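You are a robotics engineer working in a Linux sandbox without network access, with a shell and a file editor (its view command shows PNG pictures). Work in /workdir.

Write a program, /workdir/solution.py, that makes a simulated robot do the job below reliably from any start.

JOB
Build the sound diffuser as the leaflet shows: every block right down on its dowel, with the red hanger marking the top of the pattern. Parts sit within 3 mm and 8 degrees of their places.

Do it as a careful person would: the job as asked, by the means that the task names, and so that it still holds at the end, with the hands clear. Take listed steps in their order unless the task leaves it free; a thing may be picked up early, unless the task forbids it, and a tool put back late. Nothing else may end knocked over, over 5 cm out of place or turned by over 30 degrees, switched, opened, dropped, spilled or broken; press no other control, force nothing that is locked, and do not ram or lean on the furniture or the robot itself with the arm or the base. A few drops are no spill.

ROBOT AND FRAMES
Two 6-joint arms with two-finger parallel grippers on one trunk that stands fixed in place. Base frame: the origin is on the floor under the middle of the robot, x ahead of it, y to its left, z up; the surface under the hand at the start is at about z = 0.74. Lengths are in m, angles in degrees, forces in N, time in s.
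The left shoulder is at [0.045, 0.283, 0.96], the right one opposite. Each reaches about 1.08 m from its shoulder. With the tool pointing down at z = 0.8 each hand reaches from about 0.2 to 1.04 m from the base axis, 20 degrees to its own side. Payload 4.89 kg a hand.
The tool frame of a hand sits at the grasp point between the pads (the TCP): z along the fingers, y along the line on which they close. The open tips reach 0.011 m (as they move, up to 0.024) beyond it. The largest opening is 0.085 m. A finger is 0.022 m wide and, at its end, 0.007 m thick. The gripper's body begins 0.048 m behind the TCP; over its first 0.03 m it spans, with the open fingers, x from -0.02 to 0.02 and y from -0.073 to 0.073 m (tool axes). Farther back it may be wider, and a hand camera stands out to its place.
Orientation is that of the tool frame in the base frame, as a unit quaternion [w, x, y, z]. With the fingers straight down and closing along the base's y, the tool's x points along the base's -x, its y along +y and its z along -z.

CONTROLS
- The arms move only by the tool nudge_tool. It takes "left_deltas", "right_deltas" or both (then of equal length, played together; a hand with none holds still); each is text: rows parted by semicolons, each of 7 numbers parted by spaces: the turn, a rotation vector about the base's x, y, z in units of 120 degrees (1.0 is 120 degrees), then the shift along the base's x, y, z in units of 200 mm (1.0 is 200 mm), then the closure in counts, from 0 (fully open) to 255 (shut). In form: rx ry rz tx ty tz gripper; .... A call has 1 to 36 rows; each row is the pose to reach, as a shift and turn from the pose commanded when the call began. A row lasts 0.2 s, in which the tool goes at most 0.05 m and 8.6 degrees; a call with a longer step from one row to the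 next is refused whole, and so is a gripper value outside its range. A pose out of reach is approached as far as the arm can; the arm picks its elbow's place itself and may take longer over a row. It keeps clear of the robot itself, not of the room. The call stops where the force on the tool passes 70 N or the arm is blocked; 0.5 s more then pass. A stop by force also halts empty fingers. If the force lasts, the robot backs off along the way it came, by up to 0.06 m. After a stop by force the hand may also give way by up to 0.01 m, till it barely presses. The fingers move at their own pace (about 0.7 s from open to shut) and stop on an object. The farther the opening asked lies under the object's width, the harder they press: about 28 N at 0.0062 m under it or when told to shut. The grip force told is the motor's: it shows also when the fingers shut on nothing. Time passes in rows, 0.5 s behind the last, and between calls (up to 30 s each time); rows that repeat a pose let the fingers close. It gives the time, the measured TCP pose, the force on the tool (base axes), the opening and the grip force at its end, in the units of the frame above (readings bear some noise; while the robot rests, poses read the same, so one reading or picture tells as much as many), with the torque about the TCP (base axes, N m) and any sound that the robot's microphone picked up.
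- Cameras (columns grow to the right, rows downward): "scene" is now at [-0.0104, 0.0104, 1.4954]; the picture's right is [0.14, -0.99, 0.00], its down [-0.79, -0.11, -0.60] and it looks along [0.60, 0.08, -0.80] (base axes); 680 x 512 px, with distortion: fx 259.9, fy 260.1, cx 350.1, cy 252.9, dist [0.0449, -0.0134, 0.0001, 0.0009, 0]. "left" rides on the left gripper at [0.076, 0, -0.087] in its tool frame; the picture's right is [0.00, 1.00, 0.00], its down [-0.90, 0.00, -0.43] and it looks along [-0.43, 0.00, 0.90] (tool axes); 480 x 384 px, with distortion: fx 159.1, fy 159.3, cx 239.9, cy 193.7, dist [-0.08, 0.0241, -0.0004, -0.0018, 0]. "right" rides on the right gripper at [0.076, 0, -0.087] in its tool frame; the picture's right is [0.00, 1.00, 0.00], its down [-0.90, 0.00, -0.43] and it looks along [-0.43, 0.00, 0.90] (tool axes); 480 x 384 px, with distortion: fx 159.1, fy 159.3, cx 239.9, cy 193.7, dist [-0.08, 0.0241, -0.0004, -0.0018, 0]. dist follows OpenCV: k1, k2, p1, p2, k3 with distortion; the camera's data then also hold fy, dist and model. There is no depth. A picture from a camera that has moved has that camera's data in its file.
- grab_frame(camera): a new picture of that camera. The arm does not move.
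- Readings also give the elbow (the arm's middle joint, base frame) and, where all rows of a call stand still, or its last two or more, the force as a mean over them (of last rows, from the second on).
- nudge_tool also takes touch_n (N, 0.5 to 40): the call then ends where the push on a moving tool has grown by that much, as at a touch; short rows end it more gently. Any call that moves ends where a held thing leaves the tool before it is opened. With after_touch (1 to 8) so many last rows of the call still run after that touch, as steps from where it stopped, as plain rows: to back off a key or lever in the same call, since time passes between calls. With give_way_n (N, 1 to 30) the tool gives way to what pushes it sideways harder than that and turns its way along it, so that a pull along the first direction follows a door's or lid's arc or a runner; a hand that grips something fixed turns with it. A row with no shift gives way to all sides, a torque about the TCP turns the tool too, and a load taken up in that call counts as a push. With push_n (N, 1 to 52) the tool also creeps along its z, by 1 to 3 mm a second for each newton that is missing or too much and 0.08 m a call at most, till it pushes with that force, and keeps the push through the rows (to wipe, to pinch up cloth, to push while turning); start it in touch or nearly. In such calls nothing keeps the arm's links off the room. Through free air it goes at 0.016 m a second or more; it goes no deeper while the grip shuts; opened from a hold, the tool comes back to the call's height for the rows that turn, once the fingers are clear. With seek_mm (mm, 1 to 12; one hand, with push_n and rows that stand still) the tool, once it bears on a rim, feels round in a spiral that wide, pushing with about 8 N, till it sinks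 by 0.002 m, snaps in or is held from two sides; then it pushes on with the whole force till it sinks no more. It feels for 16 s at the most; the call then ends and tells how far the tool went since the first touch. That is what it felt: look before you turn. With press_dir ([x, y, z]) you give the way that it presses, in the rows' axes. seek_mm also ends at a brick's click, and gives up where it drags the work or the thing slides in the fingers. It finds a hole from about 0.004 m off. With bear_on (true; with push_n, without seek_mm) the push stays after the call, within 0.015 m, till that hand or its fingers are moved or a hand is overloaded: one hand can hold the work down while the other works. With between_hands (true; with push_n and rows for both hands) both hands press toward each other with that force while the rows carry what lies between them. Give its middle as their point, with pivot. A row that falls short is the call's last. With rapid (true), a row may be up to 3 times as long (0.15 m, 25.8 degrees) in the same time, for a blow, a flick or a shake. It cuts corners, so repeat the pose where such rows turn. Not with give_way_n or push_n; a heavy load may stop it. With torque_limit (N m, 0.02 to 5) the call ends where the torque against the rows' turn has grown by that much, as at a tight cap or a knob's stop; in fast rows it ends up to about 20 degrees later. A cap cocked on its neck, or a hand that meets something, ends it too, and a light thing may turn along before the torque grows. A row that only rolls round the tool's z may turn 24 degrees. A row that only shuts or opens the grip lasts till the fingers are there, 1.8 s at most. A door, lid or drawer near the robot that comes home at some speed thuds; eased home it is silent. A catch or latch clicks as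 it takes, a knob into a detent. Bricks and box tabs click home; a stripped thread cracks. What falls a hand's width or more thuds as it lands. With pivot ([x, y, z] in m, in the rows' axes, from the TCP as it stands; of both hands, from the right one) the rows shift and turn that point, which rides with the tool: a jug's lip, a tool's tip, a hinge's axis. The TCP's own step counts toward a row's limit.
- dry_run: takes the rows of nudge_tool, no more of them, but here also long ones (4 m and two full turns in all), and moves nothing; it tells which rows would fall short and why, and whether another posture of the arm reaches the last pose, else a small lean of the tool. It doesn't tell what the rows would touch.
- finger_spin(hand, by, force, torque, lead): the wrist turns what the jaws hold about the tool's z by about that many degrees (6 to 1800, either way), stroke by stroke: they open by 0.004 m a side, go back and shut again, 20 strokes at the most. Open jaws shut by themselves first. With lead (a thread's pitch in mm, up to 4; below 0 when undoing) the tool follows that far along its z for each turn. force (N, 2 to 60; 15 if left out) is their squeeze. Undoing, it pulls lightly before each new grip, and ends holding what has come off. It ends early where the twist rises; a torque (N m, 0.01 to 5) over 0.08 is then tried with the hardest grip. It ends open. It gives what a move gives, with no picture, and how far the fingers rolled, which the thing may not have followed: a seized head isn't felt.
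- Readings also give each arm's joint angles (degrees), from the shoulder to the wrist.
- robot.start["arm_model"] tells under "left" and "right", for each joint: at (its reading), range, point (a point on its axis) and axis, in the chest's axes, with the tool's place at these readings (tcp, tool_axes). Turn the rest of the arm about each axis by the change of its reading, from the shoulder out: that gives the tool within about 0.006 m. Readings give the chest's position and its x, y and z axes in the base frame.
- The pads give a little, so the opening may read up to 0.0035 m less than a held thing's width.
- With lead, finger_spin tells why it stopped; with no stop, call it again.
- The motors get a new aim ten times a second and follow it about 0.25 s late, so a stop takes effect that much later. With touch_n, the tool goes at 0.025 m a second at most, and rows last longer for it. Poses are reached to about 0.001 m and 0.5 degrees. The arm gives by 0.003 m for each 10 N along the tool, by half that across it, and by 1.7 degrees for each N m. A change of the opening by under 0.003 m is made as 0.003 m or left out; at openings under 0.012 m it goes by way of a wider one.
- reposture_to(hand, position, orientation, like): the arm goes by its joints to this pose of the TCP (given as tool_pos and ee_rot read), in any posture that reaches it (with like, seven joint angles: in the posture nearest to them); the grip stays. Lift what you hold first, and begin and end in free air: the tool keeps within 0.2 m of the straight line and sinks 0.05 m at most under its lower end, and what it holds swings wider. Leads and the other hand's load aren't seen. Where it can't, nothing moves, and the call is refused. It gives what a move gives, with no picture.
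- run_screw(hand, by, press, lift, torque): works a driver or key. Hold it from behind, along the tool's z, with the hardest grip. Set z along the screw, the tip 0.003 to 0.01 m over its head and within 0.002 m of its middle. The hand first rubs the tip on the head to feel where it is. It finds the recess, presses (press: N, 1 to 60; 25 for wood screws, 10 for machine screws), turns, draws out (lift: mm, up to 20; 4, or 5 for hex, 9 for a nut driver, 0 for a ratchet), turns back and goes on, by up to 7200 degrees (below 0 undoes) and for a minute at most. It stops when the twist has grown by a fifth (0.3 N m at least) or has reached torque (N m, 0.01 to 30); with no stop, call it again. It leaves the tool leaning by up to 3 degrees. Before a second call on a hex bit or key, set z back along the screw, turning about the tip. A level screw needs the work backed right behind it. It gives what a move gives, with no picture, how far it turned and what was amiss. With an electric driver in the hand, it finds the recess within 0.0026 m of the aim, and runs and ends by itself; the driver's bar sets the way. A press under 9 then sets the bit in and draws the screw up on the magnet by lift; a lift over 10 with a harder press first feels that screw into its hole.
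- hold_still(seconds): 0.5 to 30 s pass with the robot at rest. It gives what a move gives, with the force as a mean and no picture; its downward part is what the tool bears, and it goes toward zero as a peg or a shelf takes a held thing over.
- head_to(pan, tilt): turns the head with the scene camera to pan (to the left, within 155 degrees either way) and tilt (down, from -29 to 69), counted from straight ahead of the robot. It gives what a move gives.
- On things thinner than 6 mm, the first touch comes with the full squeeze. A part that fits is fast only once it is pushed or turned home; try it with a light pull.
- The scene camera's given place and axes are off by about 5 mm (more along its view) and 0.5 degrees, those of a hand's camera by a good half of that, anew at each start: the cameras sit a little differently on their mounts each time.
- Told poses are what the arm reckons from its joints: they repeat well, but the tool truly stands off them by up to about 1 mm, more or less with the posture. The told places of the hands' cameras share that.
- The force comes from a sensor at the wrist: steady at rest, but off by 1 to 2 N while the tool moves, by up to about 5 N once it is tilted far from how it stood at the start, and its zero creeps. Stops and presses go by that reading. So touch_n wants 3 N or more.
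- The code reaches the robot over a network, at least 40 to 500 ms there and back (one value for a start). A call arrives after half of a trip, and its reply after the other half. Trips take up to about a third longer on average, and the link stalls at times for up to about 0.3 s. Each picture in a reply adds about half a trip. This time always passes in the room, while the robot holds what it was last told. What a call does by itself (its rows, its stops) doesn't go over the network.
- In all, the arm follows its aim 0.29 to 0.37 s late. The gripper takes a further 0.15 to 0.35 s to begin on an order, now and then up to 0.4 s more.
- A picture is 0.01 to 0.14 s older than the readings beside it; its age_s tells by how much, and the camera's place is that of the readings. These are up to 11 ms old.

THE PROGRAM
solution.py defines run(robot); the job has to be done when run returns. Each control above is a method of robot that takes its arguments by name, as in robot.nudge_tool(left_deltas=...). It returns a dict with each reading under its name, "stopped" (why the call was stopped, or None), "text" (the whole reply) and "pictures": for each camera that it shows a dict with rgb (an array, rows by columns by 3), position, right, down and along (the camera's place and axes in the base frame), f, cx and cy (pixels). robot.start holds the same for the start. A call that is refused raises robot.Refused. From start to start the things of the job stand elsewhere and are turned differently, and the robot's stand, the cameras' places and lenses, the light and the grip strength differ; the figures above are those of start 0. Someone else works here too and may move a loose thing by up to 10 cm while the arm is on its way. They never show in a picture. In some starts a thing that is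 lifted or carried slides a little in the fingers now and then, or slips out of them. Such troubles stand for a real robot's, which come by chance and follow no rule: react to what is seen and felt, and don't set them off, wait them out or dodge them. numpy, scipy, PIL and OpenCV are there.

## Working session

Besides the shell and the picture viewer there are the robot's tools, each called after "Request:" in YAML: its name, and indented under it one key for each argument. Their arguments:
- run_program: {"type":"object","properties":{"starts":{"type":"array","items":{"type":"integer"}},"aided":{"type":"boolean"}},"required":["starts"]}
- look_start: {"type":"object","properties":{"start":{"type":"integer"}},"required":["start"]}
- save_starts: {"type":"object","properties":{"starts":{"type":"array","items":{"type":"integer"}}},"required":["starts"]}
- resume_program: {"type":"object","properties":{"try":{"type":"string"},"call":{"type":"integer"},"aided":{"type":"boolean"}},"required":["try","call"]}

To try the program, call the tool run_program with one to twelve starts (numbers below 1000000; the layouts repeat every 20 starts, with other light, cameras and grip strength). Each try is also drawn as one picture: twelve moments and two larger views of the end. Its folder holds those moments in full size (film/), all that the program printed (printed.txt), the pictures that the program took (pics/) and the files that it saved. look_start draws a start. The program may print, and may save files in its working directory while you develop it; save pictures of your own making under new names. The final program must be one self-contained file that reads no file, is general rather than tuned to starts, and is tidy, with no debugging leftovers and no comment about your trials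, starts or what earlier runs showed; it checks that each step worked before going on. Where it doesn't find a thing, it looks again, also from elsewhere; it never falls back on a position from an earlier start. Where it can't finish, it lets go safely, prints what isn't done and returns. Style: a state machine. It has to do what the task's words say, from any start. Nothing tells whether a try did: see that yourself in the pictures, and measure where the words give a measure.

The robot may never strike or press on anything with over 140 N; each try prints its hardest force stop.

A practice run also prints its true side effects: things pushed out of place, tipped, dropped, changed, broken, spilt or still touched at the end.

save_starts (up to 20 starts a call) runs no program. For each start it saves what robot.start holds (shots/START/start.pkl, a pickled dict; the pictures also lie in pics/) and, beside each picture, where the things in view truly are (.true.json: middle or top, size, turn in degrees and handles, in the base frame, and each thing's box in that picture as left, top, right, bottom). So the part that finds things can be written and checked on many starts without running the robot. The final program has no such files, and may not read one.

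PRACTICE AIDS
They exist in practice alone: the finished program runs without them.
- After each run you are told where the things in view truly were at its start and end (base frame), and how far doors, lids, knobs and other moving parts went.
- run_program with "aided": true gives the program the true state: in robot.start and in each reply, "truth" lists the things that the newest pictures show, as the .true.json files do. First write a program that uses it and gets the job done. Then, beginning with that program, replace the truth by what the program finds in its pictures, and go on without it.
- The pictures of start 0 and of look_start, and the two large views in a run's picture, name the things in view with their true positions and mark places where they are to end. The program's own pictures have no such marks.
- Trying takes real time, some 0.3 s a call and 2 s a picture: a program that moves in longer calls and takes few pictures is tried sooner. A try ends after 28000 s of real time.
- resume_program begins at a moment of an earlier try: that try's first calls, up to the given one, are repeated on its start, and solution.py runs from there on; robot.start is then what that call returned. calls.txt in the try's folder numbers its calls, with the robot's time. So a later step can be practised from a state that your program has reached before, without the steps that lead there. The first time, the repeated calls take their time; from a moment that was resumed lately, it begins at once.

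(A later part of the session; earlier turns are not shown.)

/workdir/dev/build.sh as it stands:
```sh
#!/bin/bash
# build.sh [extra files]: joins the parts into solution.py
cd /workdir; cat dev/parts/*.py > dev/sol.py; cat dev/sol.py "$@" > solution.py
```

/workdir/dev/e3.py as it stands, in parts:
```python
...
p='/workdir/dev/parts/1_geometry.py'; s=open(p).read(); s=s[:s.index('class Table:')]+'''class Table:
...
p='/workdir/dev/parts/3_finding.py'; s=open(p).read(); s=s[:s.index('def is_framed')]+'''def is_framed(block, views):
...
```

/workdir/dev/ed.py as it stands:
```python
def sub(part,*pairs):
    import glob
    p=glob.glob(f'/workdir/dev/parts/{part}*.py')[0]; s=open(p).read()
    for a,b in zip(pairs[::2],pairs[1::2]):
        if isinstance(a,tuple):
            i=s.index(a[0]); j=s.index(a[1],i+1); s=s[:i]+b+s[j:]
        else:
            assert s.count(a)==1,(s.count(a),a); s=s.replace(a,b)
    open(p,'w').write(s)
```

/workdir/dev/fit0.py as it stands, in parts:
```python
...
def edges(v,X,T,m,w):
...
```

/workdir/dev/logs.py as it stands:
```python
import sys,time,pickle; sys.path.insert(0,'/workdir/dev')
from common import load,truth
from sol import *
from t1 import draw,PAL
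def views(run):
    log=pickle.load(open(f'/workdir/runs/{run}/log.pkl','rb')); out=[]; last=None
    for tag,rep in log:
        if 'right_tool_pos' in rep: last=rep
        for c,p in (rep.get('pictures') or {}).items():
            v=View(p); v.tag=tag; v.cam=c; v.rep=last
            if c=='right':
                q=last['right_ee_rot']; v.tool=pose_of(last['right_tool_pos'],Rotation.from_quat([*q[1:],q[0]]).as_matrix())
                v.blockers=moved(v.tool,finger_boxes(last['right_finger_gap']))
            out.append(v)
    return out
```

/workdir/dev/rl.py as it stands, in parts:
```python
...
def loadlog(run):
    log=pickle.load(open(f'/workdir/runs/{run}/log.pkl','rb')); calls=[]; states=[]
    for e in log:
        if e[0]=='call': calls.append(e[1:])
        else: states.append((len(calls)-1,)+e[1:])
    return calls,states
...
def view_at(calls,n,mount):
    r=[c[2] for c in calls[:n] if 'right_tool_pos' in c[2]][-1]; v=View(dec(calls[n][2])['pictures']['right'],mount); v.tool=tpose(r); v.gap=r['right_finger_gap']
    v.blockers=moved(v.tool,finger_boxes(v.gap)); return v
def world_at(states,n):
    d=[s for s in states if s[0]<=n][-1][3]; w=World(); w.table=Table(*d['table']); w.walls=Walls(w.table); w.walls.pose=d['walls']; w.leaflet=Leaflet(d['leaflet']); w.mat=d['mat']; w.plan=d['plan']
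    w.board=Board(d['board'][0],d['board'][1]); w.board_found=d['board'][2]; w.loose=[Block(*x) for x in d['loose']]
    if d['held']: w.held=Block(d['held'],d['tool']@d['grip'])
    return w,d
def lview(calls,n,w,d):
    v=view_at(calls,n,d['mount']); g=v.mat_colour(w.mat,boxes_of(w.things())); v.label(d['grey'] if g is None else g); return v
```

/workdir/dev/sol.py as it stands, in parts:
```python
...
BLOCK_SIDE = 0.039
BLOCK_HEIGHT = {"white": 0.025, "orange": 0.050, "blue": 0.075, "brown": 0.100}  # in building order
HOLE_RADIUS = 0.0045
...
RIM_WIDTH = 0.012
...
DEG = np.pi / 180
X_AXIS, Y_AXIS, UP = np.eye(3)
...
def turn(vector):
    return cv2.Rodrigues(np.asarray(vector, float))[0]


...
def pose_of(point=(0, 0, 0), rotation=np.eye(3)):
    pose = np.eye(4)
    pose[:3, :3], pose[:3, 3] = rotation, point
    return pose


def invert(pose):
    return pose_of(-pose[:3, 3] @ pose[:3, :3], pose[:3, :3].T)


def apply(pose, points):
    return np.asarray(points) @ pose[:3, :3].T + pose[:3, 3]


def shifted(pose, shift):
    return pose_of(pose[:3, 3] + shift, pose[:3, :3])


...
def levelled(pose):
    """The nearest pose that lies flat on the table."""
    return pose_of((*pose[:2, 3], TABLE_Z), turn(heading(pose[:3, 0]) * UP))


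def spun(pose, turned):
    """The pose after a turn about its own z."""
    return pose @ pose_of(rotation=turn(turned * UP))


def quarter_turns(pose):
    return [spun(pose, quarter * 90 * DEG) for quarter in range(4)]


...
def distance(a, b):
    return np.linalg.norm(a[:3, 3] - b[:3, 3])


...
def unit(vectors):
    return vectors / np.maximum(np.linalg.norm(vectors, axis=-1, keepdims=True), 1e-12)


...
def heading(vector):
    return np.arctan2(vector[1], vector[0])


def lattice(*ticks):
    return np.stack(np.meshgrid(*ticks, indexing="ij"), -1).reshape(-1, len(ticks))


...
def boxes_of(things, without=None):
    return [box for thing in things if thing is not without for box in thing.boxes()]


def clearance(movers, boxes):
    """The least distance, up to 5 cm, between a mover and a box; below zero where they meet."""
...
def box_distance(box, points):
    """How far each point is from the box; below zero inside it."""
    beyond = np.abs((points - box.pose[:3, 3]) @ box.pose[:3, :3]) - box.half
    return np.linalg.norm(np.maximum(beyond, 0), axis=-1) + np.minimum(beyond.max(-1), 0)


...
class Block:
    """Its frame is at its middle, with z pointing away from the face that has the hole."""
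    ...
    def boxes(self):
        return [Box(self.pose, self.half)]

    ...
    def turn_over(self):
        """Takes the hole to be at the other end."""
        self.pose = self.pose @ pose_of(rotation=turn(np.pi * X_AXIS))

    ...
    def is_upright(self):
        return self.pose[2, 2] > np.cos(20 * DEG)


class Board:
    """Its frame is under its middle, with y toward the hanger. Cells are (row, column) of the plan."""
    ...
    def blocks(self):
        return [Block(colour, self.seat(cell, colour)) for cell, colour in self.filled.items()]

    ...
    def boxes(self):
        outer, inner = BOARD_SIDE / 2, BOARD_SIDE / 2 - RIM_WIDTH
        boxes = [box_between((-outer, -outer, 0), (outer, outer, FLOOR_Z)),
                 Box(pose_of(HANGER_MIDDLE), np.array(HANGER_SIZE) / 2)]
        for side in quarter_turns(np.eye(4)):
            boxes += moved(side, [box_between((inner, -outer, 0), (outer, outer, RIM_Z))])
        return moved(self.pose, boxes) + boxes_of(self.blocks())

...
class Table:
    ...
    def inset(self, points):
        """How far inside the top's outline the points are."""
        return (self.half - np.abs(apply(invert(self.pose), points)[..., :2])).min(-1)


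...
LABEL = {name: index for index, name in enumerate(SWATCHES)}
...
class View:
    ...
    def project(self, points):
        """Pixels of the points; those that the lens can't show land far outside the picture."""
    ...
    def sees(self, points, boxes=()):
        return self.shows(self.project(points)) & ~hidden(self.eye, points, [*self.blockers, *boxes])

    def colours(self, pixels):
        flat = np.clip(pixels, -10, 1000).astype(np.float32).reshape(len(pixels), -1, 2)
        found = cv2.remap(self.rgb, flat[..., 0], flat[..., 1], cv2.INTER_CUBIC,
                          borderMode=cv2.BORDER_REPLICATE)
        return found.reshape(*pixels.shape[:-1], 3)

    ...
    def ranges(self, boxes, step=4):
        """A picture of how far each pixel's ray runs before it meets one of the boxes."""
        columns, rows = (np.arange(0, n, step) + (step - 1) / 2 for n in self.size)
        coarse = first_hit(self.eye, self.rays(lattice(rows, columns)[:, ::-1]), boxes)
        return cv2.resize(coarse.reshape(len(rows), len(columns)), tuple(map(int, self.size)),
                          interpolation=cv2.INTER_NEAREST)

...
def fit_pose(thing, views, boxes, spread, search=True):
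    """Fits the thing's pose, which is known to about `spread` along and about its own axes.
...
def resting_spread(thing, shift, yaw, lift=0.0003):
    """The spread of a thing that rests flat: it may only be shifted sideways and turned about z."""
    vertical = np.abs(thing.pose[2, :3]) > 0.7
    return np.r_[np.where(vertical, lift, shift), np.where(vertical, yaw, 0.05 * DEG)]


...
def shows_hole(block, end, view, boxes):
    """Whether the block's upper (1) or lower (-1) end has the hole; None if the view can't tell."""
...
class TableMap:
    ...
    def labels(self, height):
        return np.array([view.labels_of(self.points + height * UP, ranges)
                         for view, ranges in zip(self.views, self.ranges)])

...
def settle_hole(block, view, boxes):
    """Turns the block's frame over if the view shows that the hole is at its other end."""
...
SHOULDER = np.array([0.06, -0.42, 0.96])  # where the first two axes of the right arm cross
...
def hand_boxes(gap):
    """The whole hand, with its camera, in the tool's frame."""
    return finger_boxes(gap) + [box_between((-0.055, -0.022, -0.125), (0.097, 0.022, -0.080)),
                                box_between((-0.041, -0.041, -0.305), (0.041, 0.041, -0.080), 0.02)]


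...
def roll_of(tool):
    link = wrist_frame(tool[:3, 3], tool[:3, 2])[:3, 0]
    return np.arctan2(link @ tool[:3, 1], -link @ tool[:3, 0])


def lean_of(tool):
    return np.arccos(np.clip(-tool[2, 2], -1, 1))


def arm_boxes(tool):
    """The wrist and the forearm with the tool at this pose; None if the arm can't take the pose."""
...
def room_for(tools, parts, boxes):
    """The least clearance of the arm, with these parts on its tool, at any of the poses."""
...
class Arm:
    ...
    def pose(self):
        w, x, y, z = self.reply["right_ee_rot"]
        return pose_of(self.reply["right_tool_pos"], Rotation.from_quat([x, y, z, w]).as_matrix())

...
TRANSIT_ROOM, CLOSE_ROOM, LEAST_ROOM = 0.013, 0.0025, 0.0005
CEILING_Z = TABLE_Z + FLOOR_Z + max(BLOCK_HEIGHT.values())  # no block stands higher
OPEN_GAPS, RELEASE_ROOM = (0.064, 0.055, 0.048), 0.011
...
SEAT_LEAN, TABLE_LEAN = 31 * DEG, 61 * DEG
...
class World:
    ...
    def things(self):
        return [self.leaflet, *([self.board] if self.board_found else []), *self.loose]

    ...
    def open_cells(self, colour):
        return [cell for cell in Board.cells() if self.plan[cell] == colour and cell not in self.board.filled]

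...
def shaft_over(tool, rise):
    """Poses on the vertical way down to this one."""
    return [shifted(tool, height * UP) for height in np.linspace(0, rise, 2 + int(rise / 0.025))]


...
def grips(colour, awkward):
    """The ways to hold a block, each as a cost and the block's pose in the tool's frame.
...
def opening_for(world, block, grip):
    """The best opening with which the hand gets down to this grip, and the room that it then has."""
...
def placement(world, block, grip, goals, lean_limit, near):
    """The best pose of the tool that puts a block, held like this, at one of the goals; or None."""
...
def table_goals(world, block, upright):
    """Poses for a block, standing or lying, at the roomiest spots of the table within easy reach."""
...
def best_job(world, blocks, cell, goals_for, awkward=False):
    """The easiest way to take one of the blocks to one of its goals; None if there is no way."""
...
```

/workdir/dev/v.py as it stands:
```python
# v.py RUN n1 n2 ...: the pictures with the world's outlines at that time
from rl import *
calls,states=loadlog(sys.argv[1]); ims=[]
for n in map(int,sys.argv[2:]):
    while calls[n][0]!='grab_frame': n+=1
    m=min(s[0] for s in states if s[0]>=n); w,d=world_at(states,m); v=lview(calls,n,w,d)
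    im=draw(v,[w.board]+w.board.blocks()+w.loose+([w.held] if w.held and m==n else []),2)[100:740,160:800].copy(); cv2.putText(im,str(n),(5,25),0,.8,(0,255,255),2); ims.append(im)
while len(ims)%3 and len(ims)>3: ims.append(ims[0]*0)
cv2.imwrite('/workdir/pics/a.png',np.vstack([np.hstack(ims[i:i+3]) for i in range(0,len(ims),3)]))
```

```bash
cd /workdir/dev; cat > t18.py <<'E'
from rl import *
for run,n,col,xy in (('011_start8',167,'white',(.394,.057)),('011_start15',149,'white',(.685,-.236)),('011_start15',127,'white',(.728,-.222)),('011_start16',184,'white',(.749,-.355)),('011_start19',179,'orange',(.728,.039)),('011_start19',201,'orange',(.807,-.245))):
    calls,states=loadlog(run); w,d=world_at(states,n)
    b=min(w.loose,key=lambda b:np.linalg.norm(b.pose[:2,3]-xy)); print(run,n,b.colour,b.pose[:3,3].round(3),'axis heading',round(heading(b.pose[:3,2])/DEG))
    goals=table_goals(w,b,True); print('  goals',len(goals),goals[0][:2,3].round(2),goals[-1][:2,3].round(2))
    for cost,g in grips(b.colour,False):
        t=b.pose@invert(g); gl=np.arccos(-g[2,2])
        if lean_of(t)<TABLE_LEAN and gl<TABLE_LEAN and abs(t[2,1])<.75:
            gap,room=opening_for(w,b,g); sh=shaft_over(t,max(CEILING_Z+.05-t[2,3],.05))
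            print('   lean %.0f goal %.0f roll %.0f reach %s'%(lean_of(t)/DEG,gl/DEG,roll_of(t)/DEG,[int(arm_boxes(x) is not None) for x in sh]),'room %.1f'%(room*1e3),'table only %.1f'%(1e3*room_for([t],hand_boxes(.048),w.table.boxes())),'place',placement(w,b,g,goals,TABLE_LEAN,t) is not None)
E
python t18.py 2>&1 | head -120
```

```text
011_start8 167 white [0.394 0.057 0.76 ] axis heading -29
  goals 24 [0.39 0.06] [ 0.8  -0.27]
   lean 60 goal 30 roll -147 reach [1, 1, 1, 1, 1, 1, 1] room 0.5 table only -16.9 place True
   lean 60 goal 30 roll -148 reach [1, 1, 1, 1, 1, 1, 1] room 0.5 table only -16.9 place True
   lean 52 goal 38 roll -141 reach [1, 1, 1, 1, 1, 1, 1] room 0.5 table only 0.5 place True
   lean 52 goal 38 roll -141 reach [1, 1, 1, 1, 1, 1, 1] room 0.5 table only 0.5 place True
   lean 45 goal 45 roll -135 reach [1, 1, 1, 1, 1, 1, 1] room 0.5 table only 7.1 place True
   lean 45 goal 45 roll -135 reach [1, 1, 1, 1, 1, 1, 1] room 0.5 table only 7.1 place True
   lean 37 goal 52 roll -129 reach [1, 1, 1, 1, 1, 1, 1] room 0.5 table only 7.6 place True
   lean 37 goal 52 roll -130 reach [1, 1, 1, 1, 1, 1, 1] room 0.5 table only 7.6 place True
   lean 30 goal 60 roll -125 reach [1, 1, 1, 1, 1, 1, 1] room 0.5 table only 8.3 place True
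   lean 30 goal 60 roll 55 reach [1, 1, 1, 1, 1, 1, 1] room 0.5 table only 8.3 place False
   lean 37 goal 52 roll 51 reach [1, 1, 1, 1, 1, 1, 1] room 0.5 table only 7.6 place True
   lean 37 goal 52 roll 50 reach [1, 1, 1, 1, 1, 1, 1] room 0.5 table only 7.6 place True
   lean 45 goal 45 roll 45 reach [1, 1, 1, 1, 1, 1, 1] room 0.5 table only 7.1 place True
   lean 45 goal 45 roll 45 reach [1, 1, 1, 1, 1, 1, 1] room 0.5 table only 7.1 place True
   lean 52 goal 38 roll 39 reach [1, 1, 1, 1, 1, 1, 1] room 0.5 table only 6.8 place True
   lean 52 goal 38 roll 39 reach [1, 1, 1, 1, 1, 1, 1] room 0.5 table only 6.8 place True
   lean 60 goal 30 roll 33 reach [1, 1, 1, 1, 1, 1, 1] room 0.5 table only 6.7 place True
   lean 60 goal 30 roll 32 reach [1, 1, 1, 1, 1, 1, 1] room 0.5 table only 6.7 place True
011_start15 149 white [ 0.685 -0.236  0.76 ] axis heading -30
  goals 24 [ 0.69 -0.24] [ 0.64 -0.19]
   lean 30 goal 60 roll 25 reach [1, 1, 1, 1, 1, 1, 1] room 0.5 table only 8.3 place False
   lean 37 goal 52 roll 23 reach [1, 1, 1, 1, 1, 1, 1] room 0.5 table only 7.6 place False
   lean 37 goal 52 roll 22 reach [1, 1, 1, 1, 1, 1, 1] room 0.5 table only 7.6 place True
   lean 45 goal 45 roll 20 reach [1, 1, 1, 1, 1, 1, 1] room 0.5 table only 7.1 place True
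   lean 45 goal 45 roll 19 reach [1, 1, 1, 1, 1, 1, 1] room 0.5 table only 7.1 place True
   lean 52 goal 38 roll 17 reach [1, 1, 1, 1, 1, 1, 1] room 0.5 table only 6.8 place True
   lean 52 goal 38 roll 16 reach [1, 1, 1, 1, 1, 1, 1] room 0.5 table only 6.8 place True
   lean 60 goal 30 roll 13 reach [1, 1, 1, 1, 1, 1, 1] room 0.5 table only 6.7 place True
   lean 60 goal 30 roll 13 reach [1, 1, 1, 1, 1, 1, 1] room 0.5 table only 6.7 place True
   lean 60 goal 30 roll -167 reach [1, 1, 1, 1, 1, 1, 1] room 0.5 table only -16.9 place True
   lean 60 goal 30 roll -167 reach [1, 1, 1, 1, 1, 1, 1] room 0.5 table only -16.9 place True
   lean 52 goal 38 roll -163 reach [1, 1, 1, 1, 1, 1, 1] room 0.5 table only 0.5 place True
   lean 52 goal 38 roll -164 reach [1, 1, 1, 1, 1, 1, 1] room 0.5 table only 0.5 place True
   lean 45 goal 45 roll -160 reach [1, 1, 1, 1, 1, 1, 1] room 0.5 table only 7.1 place True
   lean 45 goal 45 roll -161 reach [1, 1, 1, 1, 1, 1, 1] room 0.5 table only 7.1 place True
   lean 37 goal 52 roll -157 reach [1, 1, 1, 1, 1, 1, 1] room 0.5 table only 7.6 place True
   lean 37 goal 52 roll -158 reach [1, 1, 1, 1, 1, 1, 1] room 0.5 table only 7.6 place True
   lean 30 goal 60 roll -155 reach [1, 1, 1, 1, 1, 1, 1] room 0.5 table only 8.3 place True
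011_start15 127 white [ 0.728 -0.222  0.76 ] axis heading -29
  goals 24 [ 0.69 -0.24] [ 0.64 -0.19]
   lean 30 goal 60 roll 26 reach [1, 1, 1, 1, 1, 1, 1] room 0.5 table only 8.3 place False
   lean 38 goal 52 roll 23 reach [1, 1, 1, 1, 1, 1, 1] room 0.5 table only 7.6 place False
   lean 38 goal 52 roll 23 reach [1, 1, 1, 1, 1, 1, 1] room 0.5 table only 7.6 place True
   lean 45 goal 45 roll 20 reach [1, 1, 1, 1, 1, 1, 1] room 0.5 table only 7.1 place True
   lean 45 goal 45 roll 20 reach [1, 1, 1, 1, 1, 1, 1] room 0.5 table only 7.1 place True
   lean 53 goal 38 roll 17 reach [1, 1, 1, 1, 1, 1, 1] room 0.5 table only 6.8 place True
   lean 53 goal 38 roll 17 reach [1, 1, 1, 1, 1, 1, 1] room 0.5 table only 6.8 place True
   lean 60 goal 30 roll 14 reach [1, 1, 1, 0, 0, 0, 0] room 0.5 table only 6.7 place True
   lean 60 goal 30 roll 14 reach [0, 0, 0, 0, 0, 0, 0] room 0.5 table only -1000.0 place True
   lean 60 goal 30 roll -166 reach [1, 1, 1, 0, 0, 0, 0] room 0.5 table only -16.9 place True
   lean 60 goal 30 roll -166 reach [0, 0, 0, 0, 0, 0, 0] room 0.5 table only -1000.0 place True
   lean 53 goal 38 roll -163 reach [1, 1, 1, 1, 1, 1, 1] room 0.5 table only 0.5 place True
   lean 53 goal 38 roll -163 reach [1, 1, 1, 1, 1, 1, 1] room 0.5 table only 0.5 place True
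   lean 45 goal 45 roll -160 reach [1, 1, 1, 1, 1, 1, 1] room 0.5 table only 7.1 place True
   lean 45 goal 45 roll -160 reach [1, 1, 1, 1, 1, 1, 1] room 0.5 table only 7.1 place True
   lean 38 goal 52 roll -157 reach [1, 1, 1, 1, 1, 1, 1] room 0.5 table only 7.6 place True
   lean 38 goal 52 roll -157 reach [1, 1, 1, 1, 1, 1, 1] room 0.5 table only 7.6 place True
   lean 30 goal 60 roll -154 reach [1, 1, 1, 1, 1, 1, 1] room 0.5 table only 8.3 place True
011_start16 184 white [ 0.749 -0.355  0.76 ] axis heading -90
  goals 24 [ 0.78 -0.3 ] [ 0.75 -0.36]
   lean 60 goal 30 roll -132 reach [1, 1, 1, 1, 1, 1, 1] room 0.5 table only -16.9 place True
   lean 60 goal 30 roll -133 reach [1, 1, 1, 1, 1, 1, 1] room 0.5 table only -16.9 place True
   lean 52 goal 38 roll -125 reach [1, 1, 1, 1, 1, 1, 1] room 0.5 table only 0.5 place True
   lean 52 goal 38 roll -126 reach [1, 1, 1, 1, 1, 1, 1] room 0.5 table only 0.5 place True
   lean 45 goal 45 roll -119 reach [1, 1, 1, 1, 1, 1, 1] room 0.5 table only 7.1 place True
   lean 45 goal 45 roll -120 reach [1, 1, 1, 1, 1, 1, 1] room 0.5 table only 7.1 place True
   lean 37 goal 52 roll -114 reach [1, 1, 1, 1, 1, 1, 1] room 0.5 table only 7.6 place True
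   lean 37 goal 52 roll -115 reach [1, 1, 1, 1, 1, 1, 1] room 0.5 table only 7.6 place True
   lean 30 goal 60 roll -110 reach [1, 1, 1, 1, 1, 1, 1] room 0.5 table only 8.3 place True
   lean 30 goal 60 roll 70 reach [1, 1, 1, 1, 1, 1, 1] room 0.5 table only 8.3 place False
   lean 37 goal 52 roll 66 reach [1, 1, 1, 1, 1, 1, 1] room 0.5 table only 7.6 place True
   lean 37 goal 52 roll 65 reach [1, 1, 1, 1, 1, 1, 1] room 0.5 table only 7.6 place True
   lean 45 goal 45 roll 61 reach [1, 1, 1, 1, 1, 1, 1] room 0.5 table only 7.1 place True
   lean 45 goal 45 roll 60 reach [1, 1, 1, 1, 1, 1, 1] room 0.5 table only 7.1 place True
   lean 52 goal 38 roll 55 reach [1, 1, 1, 1, 1, 1, 1] room 0.5 table only 6.8 place True
   lean 52 goal 38 roll 54 reach [1, 1, 1, 1, 1, 1, 1] room 0.5 table only 6.8 place True
   lean 60 goal 30 roll 48 reach [1, 1, 1, 1, 1, 1, 1] room 0.5 table only 6.7 place True
   lean 60 goal 30 roll 47 reach [1, 1, 1, 1, 1, 1, 1] room 0.5 table only 6.7 place True
011_start19 179 orange [0.728 0.039 0.76 ] axis heading 72
  goals 24 [ 0.75 -0.27] [ 0.81 -0.25]
   lean 30 goal 60 roll -37 reach [0, 0, 0, 0, 0, 0, 0] room 0.5 table only -1000.0 place False
   lean 37 goal 52 roll -33 reach [0, 0, 0, 0, 0, 0, 0] room 0.5 table only -1000.0 place True
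   lean 37 goal 52 roll -33 reach [0, 0, 0, 0, 0, 0, 0] room 0.5 table only -1000.0 place True
   lean 45 goal 45 roll -30 reach [0, 0, 0, 0, 0, 0, 0] room 0.5 table only -1000.0 place True
   lean 45 goal 45 roll -29 reach [0, 0, 0, 0, 0, 0, 0] room 0.5 table only -1000.0 place True
   lean 52 goal 38 roll -25 reach [0, 0, 0, 0, 0, 0, 0] room 0.5 table only -1000.0 place True
   lean 52 goal 38 roll -25 reach [0, 0, 0, 0, 0, 0, 0] room 0.5 table only -1000.0 place True
   lean 60 goal 30 roll -21 reach [0, 0, 0, 0, 0, 0, 0] room 0.5 table only -1000.0 place True
   lean 60 goal 30 roll -21 reach [0, 0, 0, 0, 0, 0, 0] room 0.5 table only -1000.0 place True
   lean 60 goal 30 roll 159 reach [0, 0, 0, 0, 0, 0, 0] room 0.5 table only -1000.0 place True
   lean 60 goal 30 roll 159 reach [0, 0, 0, 0, 0, 0, 0] room 0.5 table only -1000.0 place True
   lean 52 goal 38 roll 155 reach [0, 0, 0, 0, 0, 0, 0] room 0.5 table only -1000.0 place True
   lean 52 goal 38 roll 155 reach [0, 0, 0, 0, 0, 0, 0] room 0.5 table only -1000.0 place True
   lean 45 goal 45 roll 150 reach [0, 0, 0, 0, 0, 0, 0] room 0.5 table only -1000.0 place True
   lean 45 goal 45 roll 151 reach [0, 0, 0, 0, 0, 0, 0] room 0.5 table only -1000.0 place True
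   lean 37 goal 52 roll 147 reach [0, 0, 0, 0, 0, 0, 0] room 0.5 table only -1000.0 place True
   lean 37 goal 52 roll 147 reach [0, 0, 0, 0, 0, 0, 0] room 0.5 table only -1000.0 place True
   lean 30 goal 60 roll 143 reach [0, 0, 0, 0, 0, 0, 0] room 0.5 table only -1000.0 place True
011_start19 201 orange [ 0.807 -0.246  0.76 ] axis heading 60
  goals 24 [ 0.75 -0.27] [ 0.81 -0.25]
   lean 30 goal 60 roll -45 reach [1, 1, 1, 1, 1, 1, 1] room 1.6 table only 8.3 place False
   lean 37 goal 52 roll -41 reach [1, 1, 1, 1, 1, 1, 1] room 0.5 table only 7.6 place True
   lean 37 goal 52 roll -41 reach [1, 1, 1, 1, 0, 0, 0] room 0.5 table only 7.6 place True
   lean 45 goal 45 roll -37 reach [0, 0, 0, 0, 0, 0, 0] room 0.5 table only -1000.0 place True
   lean 45 goal 45 roll -36 reach [0, 0, 0, 0, 0, 0, 0] room 0.5 table only -1000.0 place True
   lean 52 goal 38 roll -32 reach [0, 0, 0, 0, 0, 0, 0] room 0.5 table only -1000.0 place True
   lean 52 goal 38 roll -31 reach [0, 0, 0, 0, 0, 0, 0] room 0.5 table only -1000.0 place True
   lean 60 goal 30 roll -26 reach [0, 0, 0, 0, 0, 0, 0] room 0.5 table only -1000.0 place True
   lean 60 goal 30 roll -26 reach [0, 0, 0, 0, 0, 0, 0] room 0.5 table only -1000.0 place True
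   lean 60 goal 30 roll 154 reach [0, 0, 0, 0, 0, 0, 0] room 0.5 table only -1000.0 place True
   lean 60 goal 30 roll 154 reach [0, 0, 0, 0, 0, 0, 0] room 0.5 table only -1000.0 place True
   lean 52 goal 38 roll 148 reach [0, 0, 0, 0, 0, 0, 0] room 0.5 table only -1000.0 place True
   lean 52 goal 38 roll 149 reach [0, 0, 0, 0, 0, 0, 0] room 0.5 table only -1000.0 place True
   lean 45 goal 45 roll 143 reach [0, 0, 0, 0, 0, 0, 0] room 0.5 table only -1000.0 place True
   lean 45 goal 45 roll 144 reach [0, 0, 0, 0, 0, 0, 0] room 0.5 table only -1000.0 place True
   lean 37 goal 52 roll 139 reach [1, 1, 1, 1, 1, 1, 1] room 0.5 table only 7.6 place True
   lean 37 goal 52 roll 139 reach [1, 1, 1, 1, 0, 0, 0] room 0.5 table only 7.6 place True
   lean 30 goal 60 roll 135 reach [1, 1, 1, 1, 1, 1, 1] room 0.5 table only 8.3 place True
```

```bash
cd /workdir/dev; cat > t19.py <<'E'
from rl import *
calls,states=loadlog('011_start16')
for s in states:
    if 136<=s[0]<=162:
        d=s[3]; print(s[0],s[1],[(p[:3,3].round(3),p[:3,2].round(2)) for c,p in d['loose'] if c=='white' and p[0,3]>.7], d['held'] and (d['tool']@d['grip'])[:3,2].round(2))
E
python t19.py; python v.py 011_start16 147 150 158
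```

```text
138 RELEASE [] None
138 CHOOSE [] None
140 APPROACH [] None
143 GRASP [] [ 0. -0. -1.]
143 CARRY [] [ 0. -0. -1.]
146 SET_DOWN [] [ 0.87 -0.5   0.01]
149 RELEASE [(array([ 0.776, -0.298,  0.759]), array([-0.87,  0.49, -0.  ]))] None
149 CHOOSE [(array([ 0.776, -0.298,  0.759]), array([-0.87,  0.49, -0.  ]))] None
151 APPROACH [(array([ 0.776, -0.298,  0.76 ]), array([-0.88,  0.48, -0.  ]))] None
154 GRASP [] [-0.88  0.48 -0.  ]
154 CARRY [] [-0.88  0.48 -0.  ]
157 SET_DOWN [] [-0.  0.  1.]
160 RELEASE [(array([ 0.777, -0.3  ,  0.753]), array([-0.,  0., -1.]))] None
160 CHOOSE [(array([ 0.777, -0.3  ,  0.753]), array([-0.,  0., -1.]))] None
```

View /workdir/pics/a.png

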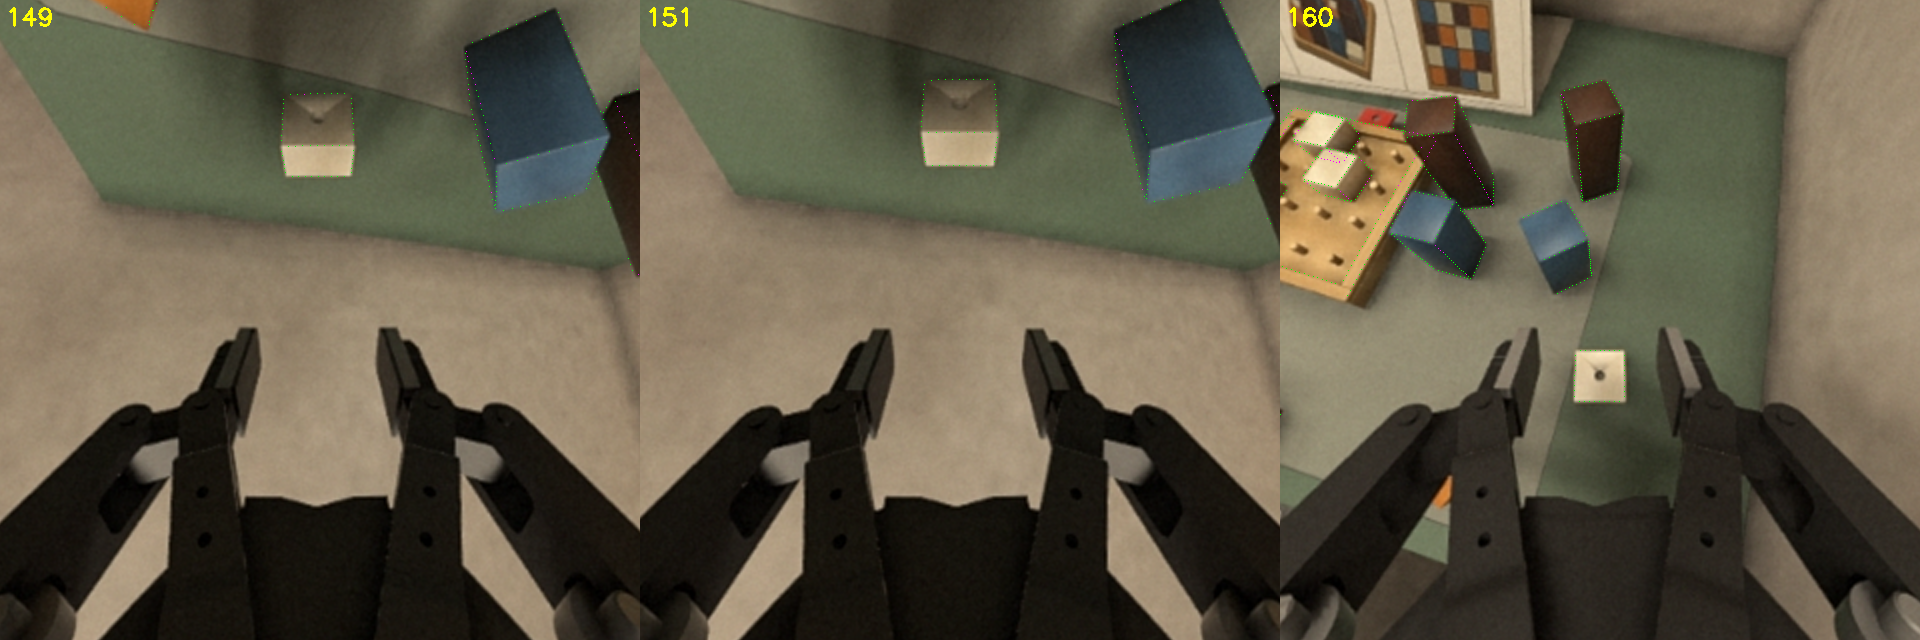

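```bash
cd /workdir/dev; cat > t20.py <<'E'
from rl import *
import os
def dark(block,end,view,boxes):
    circle = np.array([turn(k * 45 * DEG * UP)[0] for k in range(8)])
    middles = end * block.half[2] * UP + lattice(*[(-0.002, 0, 0.002)] * 2, [0])
    points = apply(block.pose, middles[:, None, None] + np.multiply.outer([0.4 * HOLE_RADIUS, 0.011], circle))
    sight = view.eye - points.mean((0, 1, 2))
    facing = end * block.pose[:3, 2] @ unit(sight)
    if facing < 0.4 or facing / np.linalg.norm(sight) < 2.2 or not view.sees(points.reshape(-1, 3), boxes).all(): return None
    light = view.colours(view.project(points)).sum(-1)
    return (light[:, 0].mean(1) / np.maximum(np.percentile(light[:, 1], 25, axis=1), 1)).min()
res={}
for run in sorted(os.listdir('/workdir/runs')):
    if run<'009': continue
    try: calls,states=loadlog(run)
    except Exception as e: continue
    for s in states:
        if s[1] in('APPROACH','RELEASE') and calls[s[0]][0]=='grab_frame' and 'walls' in s[3] and s[3]['walls'] is not None:
            w,d=world_at(states,s[0]); v=view_at(calls,s[0],d['mount'])
            for b in w.loose:
                if np.linalg.norm(b.pose[:2,3]-d['tool'][:2,3])>.06: continue
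                for end in (1,-1):
                    x=dark(b,end,v,boxes_of(w.things(),b))
                    if x is not None: res.setdefault((b.colour,end,b.is_upright()),[]).append((round(x,2),run[4:]+'@'+run[:3],s[0]))
for k,v in sorted(res.items()):
    v.sort(); print(k,len(v),np.percentile([x[0] for x in v],[0,5,25,50,75,95,100]).round(2)); print('    ',[x for x in v if x[0]<.93][:14])
E
python t20.py
```

```text
('blue', 1, np.True_) 3 [1.01 1.01 1.01 1.02 1.03 1.05 1.05]
     []
('brown', 1, np.True_) 5 [0.96 0.98 1.04 1.09 1.3  1.3  1.3 ]
     []
('orange', 1, np.True_) 11 [0.99 1.   1.03 1.04 1.05 1.12 1.13]
     []
('white', -1, np.False_) 14 [0.01 0.08 0.31 0.43 0.53 0.58 0.65]
     [(np.float32(0.01), 'start16@011', 129), (np.float32(0.12), 'start16@011', 92), (np.float32(0.15), 'start15@011', 83), (np.float32(0.29), 'start15@011', 85), (np.float32(0.36), 'start16@011', 140), (np.float32(0.36), 'start16@011', 160), (np.float32(0.36), 'start18@011', 38), (np.float32(0.5), 'start15@011', 127), (np.float32(0.51), 'start16@011', 163), (np.float32(0.52), 'start16@011', 103), (np.float32(0.53), 'start16@011', 94), (np.float32(0.53), 'start8@011', 88), (np.float32(0.54), 'start18@011', 51), (np.float32(0.65), 'start8@011', 146)]
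('white', 1, np.False_) 5 [0.77 0.77 0.79 0.79 0.81 0.87 0.88]
     [(np.float32(0.77), 'start18@011', 40), (np.float32(0.79), 'start16@011', 149), (np.float32(0.79), 'start8@011', 79), (np.float32(0.81), 'start18@011', 42), (np.float32(0.88), 'start16@011', 151)]
('white', 1, np.True_) 52 [0.91 0.96 1.02 1.04 1.08 1.13 1.19]
     [(np.float32(0.91), 'start17@011', 49)]
```

```bash
cd /workdir/dev; python - <<'E'
from ed import sub
sub('2',('def shows_hole','def fit_mount'),'''def shows_hole(block, view, boxes):
    """Whether the view shows a hole in the end that is taken for the block's top."""
    circle = np.array([turn(k * 45 * DEG * UP)[0] for k in range(8)])
    middles = block.half[2] * UP + lattice(*[(-0.002, 0, 0.002)] * 2, [0])
    rings = np.multiply.outer([0.4 * HOLE_RADIUS, 0.011], circle)
    points = apply(block.pose, middles[:, None, None] + rings)
    sight = view.eye - points.mean((0, 1, 2))
    facing = block.pose[:3, 2] @ unit(sight)
    if facing < max(0.4, 2.2 * np.linalg.norm(sight)) or not view.sees(points.reshape(-1, 3), boxes).all():
        return False
    inside, around = view.colours(view.project(points)).sum(-1).swapaxes(0, 1)
    return (inside.mean(1) < 0.85 * np.percentile(around, 25, axis=1)).any()


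''')
sub('3',('def settle_hole','def between_pads'),'',
'''def find_leaflet(''','''def refit_board(board, views, boxes):
    """The board as the views show it near its known pose; None if it isn't there.

    The two edges of its rim look alike, so a doubtful fit is tried again a rim's width off.
    """
    best, most = None, 0.6
    for shift in lattice(*[(0, -RIM_WIDTH, RIM_WIDTH)] * 2, [0]):
        trial = Board(levelled(board.pose) @ pose_of(shift), board.filled)
        support, count = fit_pose(trial, views, boxes + boxes_of(trial.blocks()),
                                  resting_spread(trial, 0.002, 0.7 * DEG, 0.0006))
        if count < 25 and not shift.any():
            return board
        if count >= 25 and support > most:
            best, most = trial, support + 0.03
        if most > 0.9:
            break
    return best


def find_leaflet(''')
sub('6','''                    settle_hole(block, view, boxes)
''','''                    if shows_hole(block, view, boxes):
                        block.turn_over()
''',
('''        world = self.world
        trial = Board(levelled''','    def check_grip'),'''        world = self.world
        board = refit_board(world.board, views, boxes_of(world.loose))
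        world.board, world.board_found = board or world.board, bool(board)
        return world.board_found

''')
E
./build.sh dev/rec.py
sed -i "s/w.walls.pose=d\['walls'\]/w.walls.pose=d.get('walls',w.walls.pose)/" rl.py
cat > t21.py <<'E'
from rl import *
import os
rng=np.random.default_rng(0); S=[]; R=Counter(); bad=[]; t0=time.time()
for run in ['009_start10','009_start13','009_start4','009_start6','011_start17','011_start18']:
    calls,states=loadlog(run)
    for s in states:
        if s[1]=='CARRY' and s[2]=='INSERT':
            w,d=world_at(states,s[0]); v=lview(calls,s[0],w,d); v.blockers+=w.held.boxes(); v.labels[np.isfinite(v.ranges(w.held.boxes()))]=LABEL['unseen']
            t=Board(levelled(w.board.pose)); sup,c=fit_pose(t,[v],boxes_of(w.loose+w.board.blocks()),resting_spread(t,.002,.7*DEG,.0006)); S.append((sup,c))
            if run=='011_start18' and s[0]>80: print(s[0],round(sup,2),c,distance(refit_board(w.board,[v],boxes_of(w.loose)).pose,w.board.pose)); continue
            for k in range(4):
                r=rng.choice([.006,.012,.02,.04,.08]); a=rng.uniform(0,6.3)
                b=Board(spun(shifted(t.pose,r*np.array([np.cos(a),np.sin(a),0])),rng.normal(0,r*2)),w.board.filled)
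                f=refit_board(b,[v],boxes_of(w.loose))
                res='lost' if f is None else 'same' if f is b else 'ok' if distance(f.pose,t.pose)<.001 else 'BAD'
                R[r,res]+=1
                if res=='BAD': bad.append((run,s[0],r,(invert(t.pose)@f.pose)[:2,3].round(4),len(w.board.filled),round(fit_pose(Board(f.pose),[v],boxes_of(w.loose+f.blocks()),resting_spread(t,.002,.7*DEG,.0006),False)[0],2),round(sup,2)))
S=np.array(S); print(len(S),np.percentile(S,[0,2,10,25,50,90],axis=0).T.round(2)); print(sorted(R.items())); print(*bad,sep='\n'); print(time.time()-t0)
E
python t21.py
```

```text
Traceback (most recent call last):
  File "/workdir/dev/t21.py", line 8, in <module>
    w,d=world_at(states,s[0]); v=lview(calls,s[0],w,d); v.blockers+=w.held.boxes(); v.labels[np.isfinite(v.ranges(w.held.boxes()))]=LABEL['unseen']
        ~~~~~~~~^^^^^^^^^^^^^
  File "/workdir/dev/rl.py", line 28, in world_at
    d=[s for s in states if s[0]<=n][-1][3]; w=World(); w.table=Table(*d['table']); w.walls=Walls(w.table); w.walls.pose=d.get('walls',w.walls.pose); w.leaflet=Leaflet(d['leaflet']); w.mat=d['mat']; w.plan=d['plan']
                                                                       ~^^^^^^^^^
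KeyError: 'table'
```

```bash
cd /workdir/dev; python - <<'E'
from ed import sub
sub('5','''            if suits and (cost > 0.01) == awkward:''','''            if suits and (awkward or cost < 0.01):''',
'''    The plain ways take it well in by two sides; the awkward ones by two corners, or just at an edge.''',
'''    The plain ways take it well in by two sides; the awkward ones add corners and mere edges.''',
('def opening_for','def placement'),'''def opening_for(block, grip, boxes):
    """The best opening with which the hand gets down to this grip, and the room that it then has."""
    tool = block.pose @ invert(grip)
    shaft = shaft_over(tool, max(CEILING_Z + 0.05 - tool[2, 3], 0.05))
    best = None, LEAST_ROOM
    if room_for(shaft, hand_boxes(BLOCK_SIDE), boxes) < LEAST_ROOM:
        return best
    for gap in OPEN_GAPS:
        room = min(room_for(shaft, hand_boxes(gap), boxes + block.boxes()), 0.01)
        if room > best[1]:
            best = gap, room
    return best


def is_handy(block, boxes):
    """Whether a grip is free that takes the block straight from above or, if it lies, stands it up."""
    lean = 0 if block.is_upright() else 45 * DEG
    return any(opening_for(block, grip, boxes)[1] > 2 * CLOSE_ROOM for _, grip in grips(block.colour, False)
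               if abs(lean_of(block.pose @ invert(grip)) - lean) < DEG and abs(lean_of(grip) - lean) < DEG)


''',
('def table_goals','def best_job'),'''def table_goals(world, block, upright, shunned=(), handy=True):
    """Poses for a block, standing or lying, at roomy spots of the table, away from the shunned blocks."""
    things, obstacles = boxes_of(world.things(), block), world.obstacles(without=block)
    spots = world.table.spots(0.02, 0.045, [0])
    room = np.min([box_distance(box, spots + 0.015 * UP) for box in things], 0)
    merit = np.minimum(np.minimum(room, world.table.inset(spots) - 0.03), 0.12)
    merit -= 0.5 * np.maximum(np.linalg.norm((spots - SHOULDER)[:, :2], axis=1) - 0.78, 0)
    merit -= 0.05 * np.linalg.norm(spots - block.pose[:3, 3], axis=1)
    for other in shunned:
        merit[np.linalg.norm((spots - other.pose[:3, 3])[:, :2], axis=1) < 0.14] = -1
    posture = pose_of(block.half[2] * UP) if upright else pose_of(block.half[0] * UP, turn(90 * DEG * Y_AXIS))
    goals, used = [], 0
    for _ in range(16):
        spot = spots[merit.argmax()]
        merit[np.linalg.norm(spots - spot, axis=1) < 0.05] = -1
        placed = [Block(block.colour, pose_of(spot, turn(yaw * DEG * UP)) @ posture)
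                  for yaw in range(0, 90 if upright else 360, 30)]
        placed = [there for there in placed
                  if clearance(there.boxes(), things) > 0.012 and (not handy or is_handy(there, obstacles))]
        goals += [goal for there in placed for goal in quarter_turns(there.pose)]
        used += bool(placed)
        if used == 3:
            break
    return goals


''',
'gap, room = opening_for(world, block, grip)','gap, room = opening_for(block, grip, world.obstacles(without=block))',
('def next_job','def viewpoints'),'''def next_job(world, colour):
    """Clears the board of strays; then seats a block of this colour or, failing that, makes way for one."""
    strays, blocks = world.strays(), [block for block in world.loose if block.colour == colour]
    hindrances = [other for other in world.loose if other not in blocks
                  and min(distance(other.pose, block.pose) for block in blocks) < 0.12]

    @lru_cache(maxsize=None)
    def stand(block):
        return table_goals(world, block, upright=True, shunned=blocks if block in hindrances else ())

    @lru_cache(maxsize=None)
    def lay(block):
        return table_goals(world, block, upright=False)

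    def seat(cell):
        return lambda block: quarter_turns(world.board.seat(cell, colour)) if block.is_upright() else []

    choices = [(strays, None, goals, awkward) for awkward in (False, True) for goals in (stand, lay)]
    choices += [(blocks, cell, seat(cell)) for cell in world.open_cells(colour)]
    choices += [(blocks, None, stand), (blocks, None, lay), (hindrances, None, stand),
                (blocks, None, stand, True), (blocks, None, lay, True)]
    return next(filter(None, (best_job(world, *choice) for choice in choices)), None)


''')
sub('6','gap, _ = opening_for(world, block, grip)','gap, _ = opening_for(block, grip, world.obstacles(without=block))')
E
grep -n "Job" parts/*.py
```

```text
parts/5_planning.py:10:Job = namedtuple("Job", "block grip gap cell")
parts/5_planning.py:222:            best, least = Job(block, grip, gap, cell), cost
```

```bash
cd /workdir/dev; python - <<'E'
from ed import sub
sub('5',('def table_goals','    merit = np.minimum'),'''def table_goals(world, block, upright, handy=True):
    """Poses for a block, standing or lying, at roomy spots of the table, away from blocks due before it."""
    things, obstacles = boxes_of([world.walls, *world.things()], block), world.obstacles(without=block)
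    spots = world.table.spots(0.02, 0.045, [0])
    room = np.min([box_distance(box, spots + 0.015 * UP) for box in things], 0)
''',
'''    for other in shunned:
        merit[np.linalg.norm((spots - other.pose[:3, 3])[:, :2], axis=1) < 0.14] = -1
''','''    for other in world.blocks_due():
        if other.half[2] < block.half[2]:
            merit[np.linalg.norm((spots - other.pose[:3, 3])[:, :2], axis=1) < 0.14] -= 0.5
''',
'''    def open_cells(self''','''    def blocks_due(self):
        """The loose blocks of the colour that comes first in the leaflet's order."""
        colour = min((block.colour for block in self.loose), key=BLOCK_HEIGHT.get, default=None)
        return [block for block in self.loose if block.colour == colour]

    def open_cells(self''',
('def next_job','    hindrances ='),'''def next_job(world):
    """Clears the board of strays; then seats a block that is due or, failing that, makes way for one."""
    strays, blocks = world.strays(), world.blocks_due()
    colour = blocks[0].colour
''',
'upright=True, shunned=blocks if block in hindrances else ())','upright=True)')
sub('6','''        colour = min((block.colour for block in world.loose), key=BLOCK_HEIGHT.get)
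''','''        colour = world.blocks_due()[0].colour
''','next_job(world, colour)','next_job(world)',
'''        for upright in (True, False):
            tool = placement(world, block, self.grip, table_goals(world, block, upright), TABLE_LEAN, arm.pose)
''','''        for handy, upright in itertools.product((True, False), repeat=2):
            goals = table_goals(world, block, upright, handy)
            tool = placement(world, block, self.grip, goals, TABLE_LEAN, arm.pose)
''')
E
./build.sh dev/rec.py
cat > t22.py <<'E'
# plays the planner on from logged states, and from random postures of one block
from rl import *
def play(w,n=8,quiet=False):
    col=w.blocks_due()[0].colour; out=[]; t0=time.time()
    for it in range(n):
        if not w.loose or w.blocks_due()[0].colour!=col: return True,out,time.time()-t0
        j=next_job(w)
        if not j: return False,out+['NOJOB'],time.time()-t0
        t=j.block.pose@invert(j.grip); w.loose.remove(j.block); w.held=j.block
        if j.cell: w.board.filled[j.cell]=col; out.append('seat')
        else:
            for handy,up in itertools.product((True,False),repeat=2):
                p=placement(w,j.block,j.grip,table_goals(w,j.block,up,handy),TABLE_LEAN,t)
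                if p is not None: break
            j.block.pose=p@j.grip; w.loose.append(j.block); out.append('%s%s%s l%.0f/%.0f'%(j.block.colour[:2],'^' if up else '-',j.block.pose[:2,3].round(2),lean_of(t)/DEG,lean_of(p)/DEG))
        w.held=None
    return False,out,time.time()-t0
if __name__=='__main__':
  for run,n in (('011_start8',144),('011_start8',167),('011_start15',127),('011_start16',127),('011_start16',184),('011_start19',179)):
    calls,states=loadlog(run); w,d=world_at(states,n); print(run,n,*play(w))
E
python t22.py; python story.py 011_start17 | cut -c1-250 | tail -12
```

```text
011_start8 144 True ['wh-[0.42 0.01] l45/45', 'wh^[0.42 0.01] l45/45', 'seat', 'bl^[ 0.7  -0.16] l0/0', 'wh^[ 0.8  -0.26] l45/45', 'seat'] 3.3752880096435547
011_start8 167 True ['wh-[0.42 0.01] l0/0', 'wh^[0.42 0.01] l45/45', 'seat', 'bl^[ 0.7  -0.16] l0/0', 'wh^[ 0.8  -0.26] l45/45', 'seat'] 3.051910400390625
011_start15 127 True ['wh-[ 0.37 -0.  ] l45/45', 'wh^[ 0.37 -0.  ] l45/45', 'seat', 'wh-[ 0.69 -0.23] l0/0', 'wh^[ 0.71 -0.29] l45/45', 'seat'] 3.218712568283081
011_start16 127 True ['br^[ 0.45 -0.05] l0/0', 'seat'] 1.288050651550293
011_start16 184 True ['wh-[ 0.76 -0.31] l0/0', 'wh^[ 0.76 -0.31] l45/45', 'seat'] 1.311253547668457
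011_start19 179 False ['or-[ 0.68 -0.25] l0/0', 'or^[ 0.68 -0.25] l45/45', 'seat', 'br^[ 0.68 -0.25] l0/0', 'bl^[ 0.78 -0.21] l0/0', 'NOJOB'] 11.572015047073364
197 br(0.740 -0.015 0.790 z1.00 e1 t0)>T l0 A G C D:PT! R 
208 or(0.657 0.001 0.789 z-0.03 e1 t88)>T l42 A 
210 bl(0.682 -0.084 0.778 z1.00 e2 t0)>T l0 A G C D:PT! R 
221 SURVEY:PP or(0.657 0.001 0.789 z-0.03 e1 t88) 
225 or(0.657 0.001 0.789 z-0.03 e1 t88)>T l41 A 
227 SURVEY:PP or(0.657 0.002 0.788 z0.03 e1 t88) 
231 or(0.657 0.002 0.788 z0.03 e1 t88)>T l33 A 
233 SURVEY:PP or(0.657 0.002 0.786 z0.03 e2 t88) 
237 or(0.657 0.002 0.786 z0.03 e2 t88)>T l32 A 
239 SURVEY:PP or(0.657 0.002 0.788 z-0.03 e1 t88) 
244 or(0.657 0.002 0.788 z-0.03 e1 t88)>T l42 A 
246 FINISH 
```

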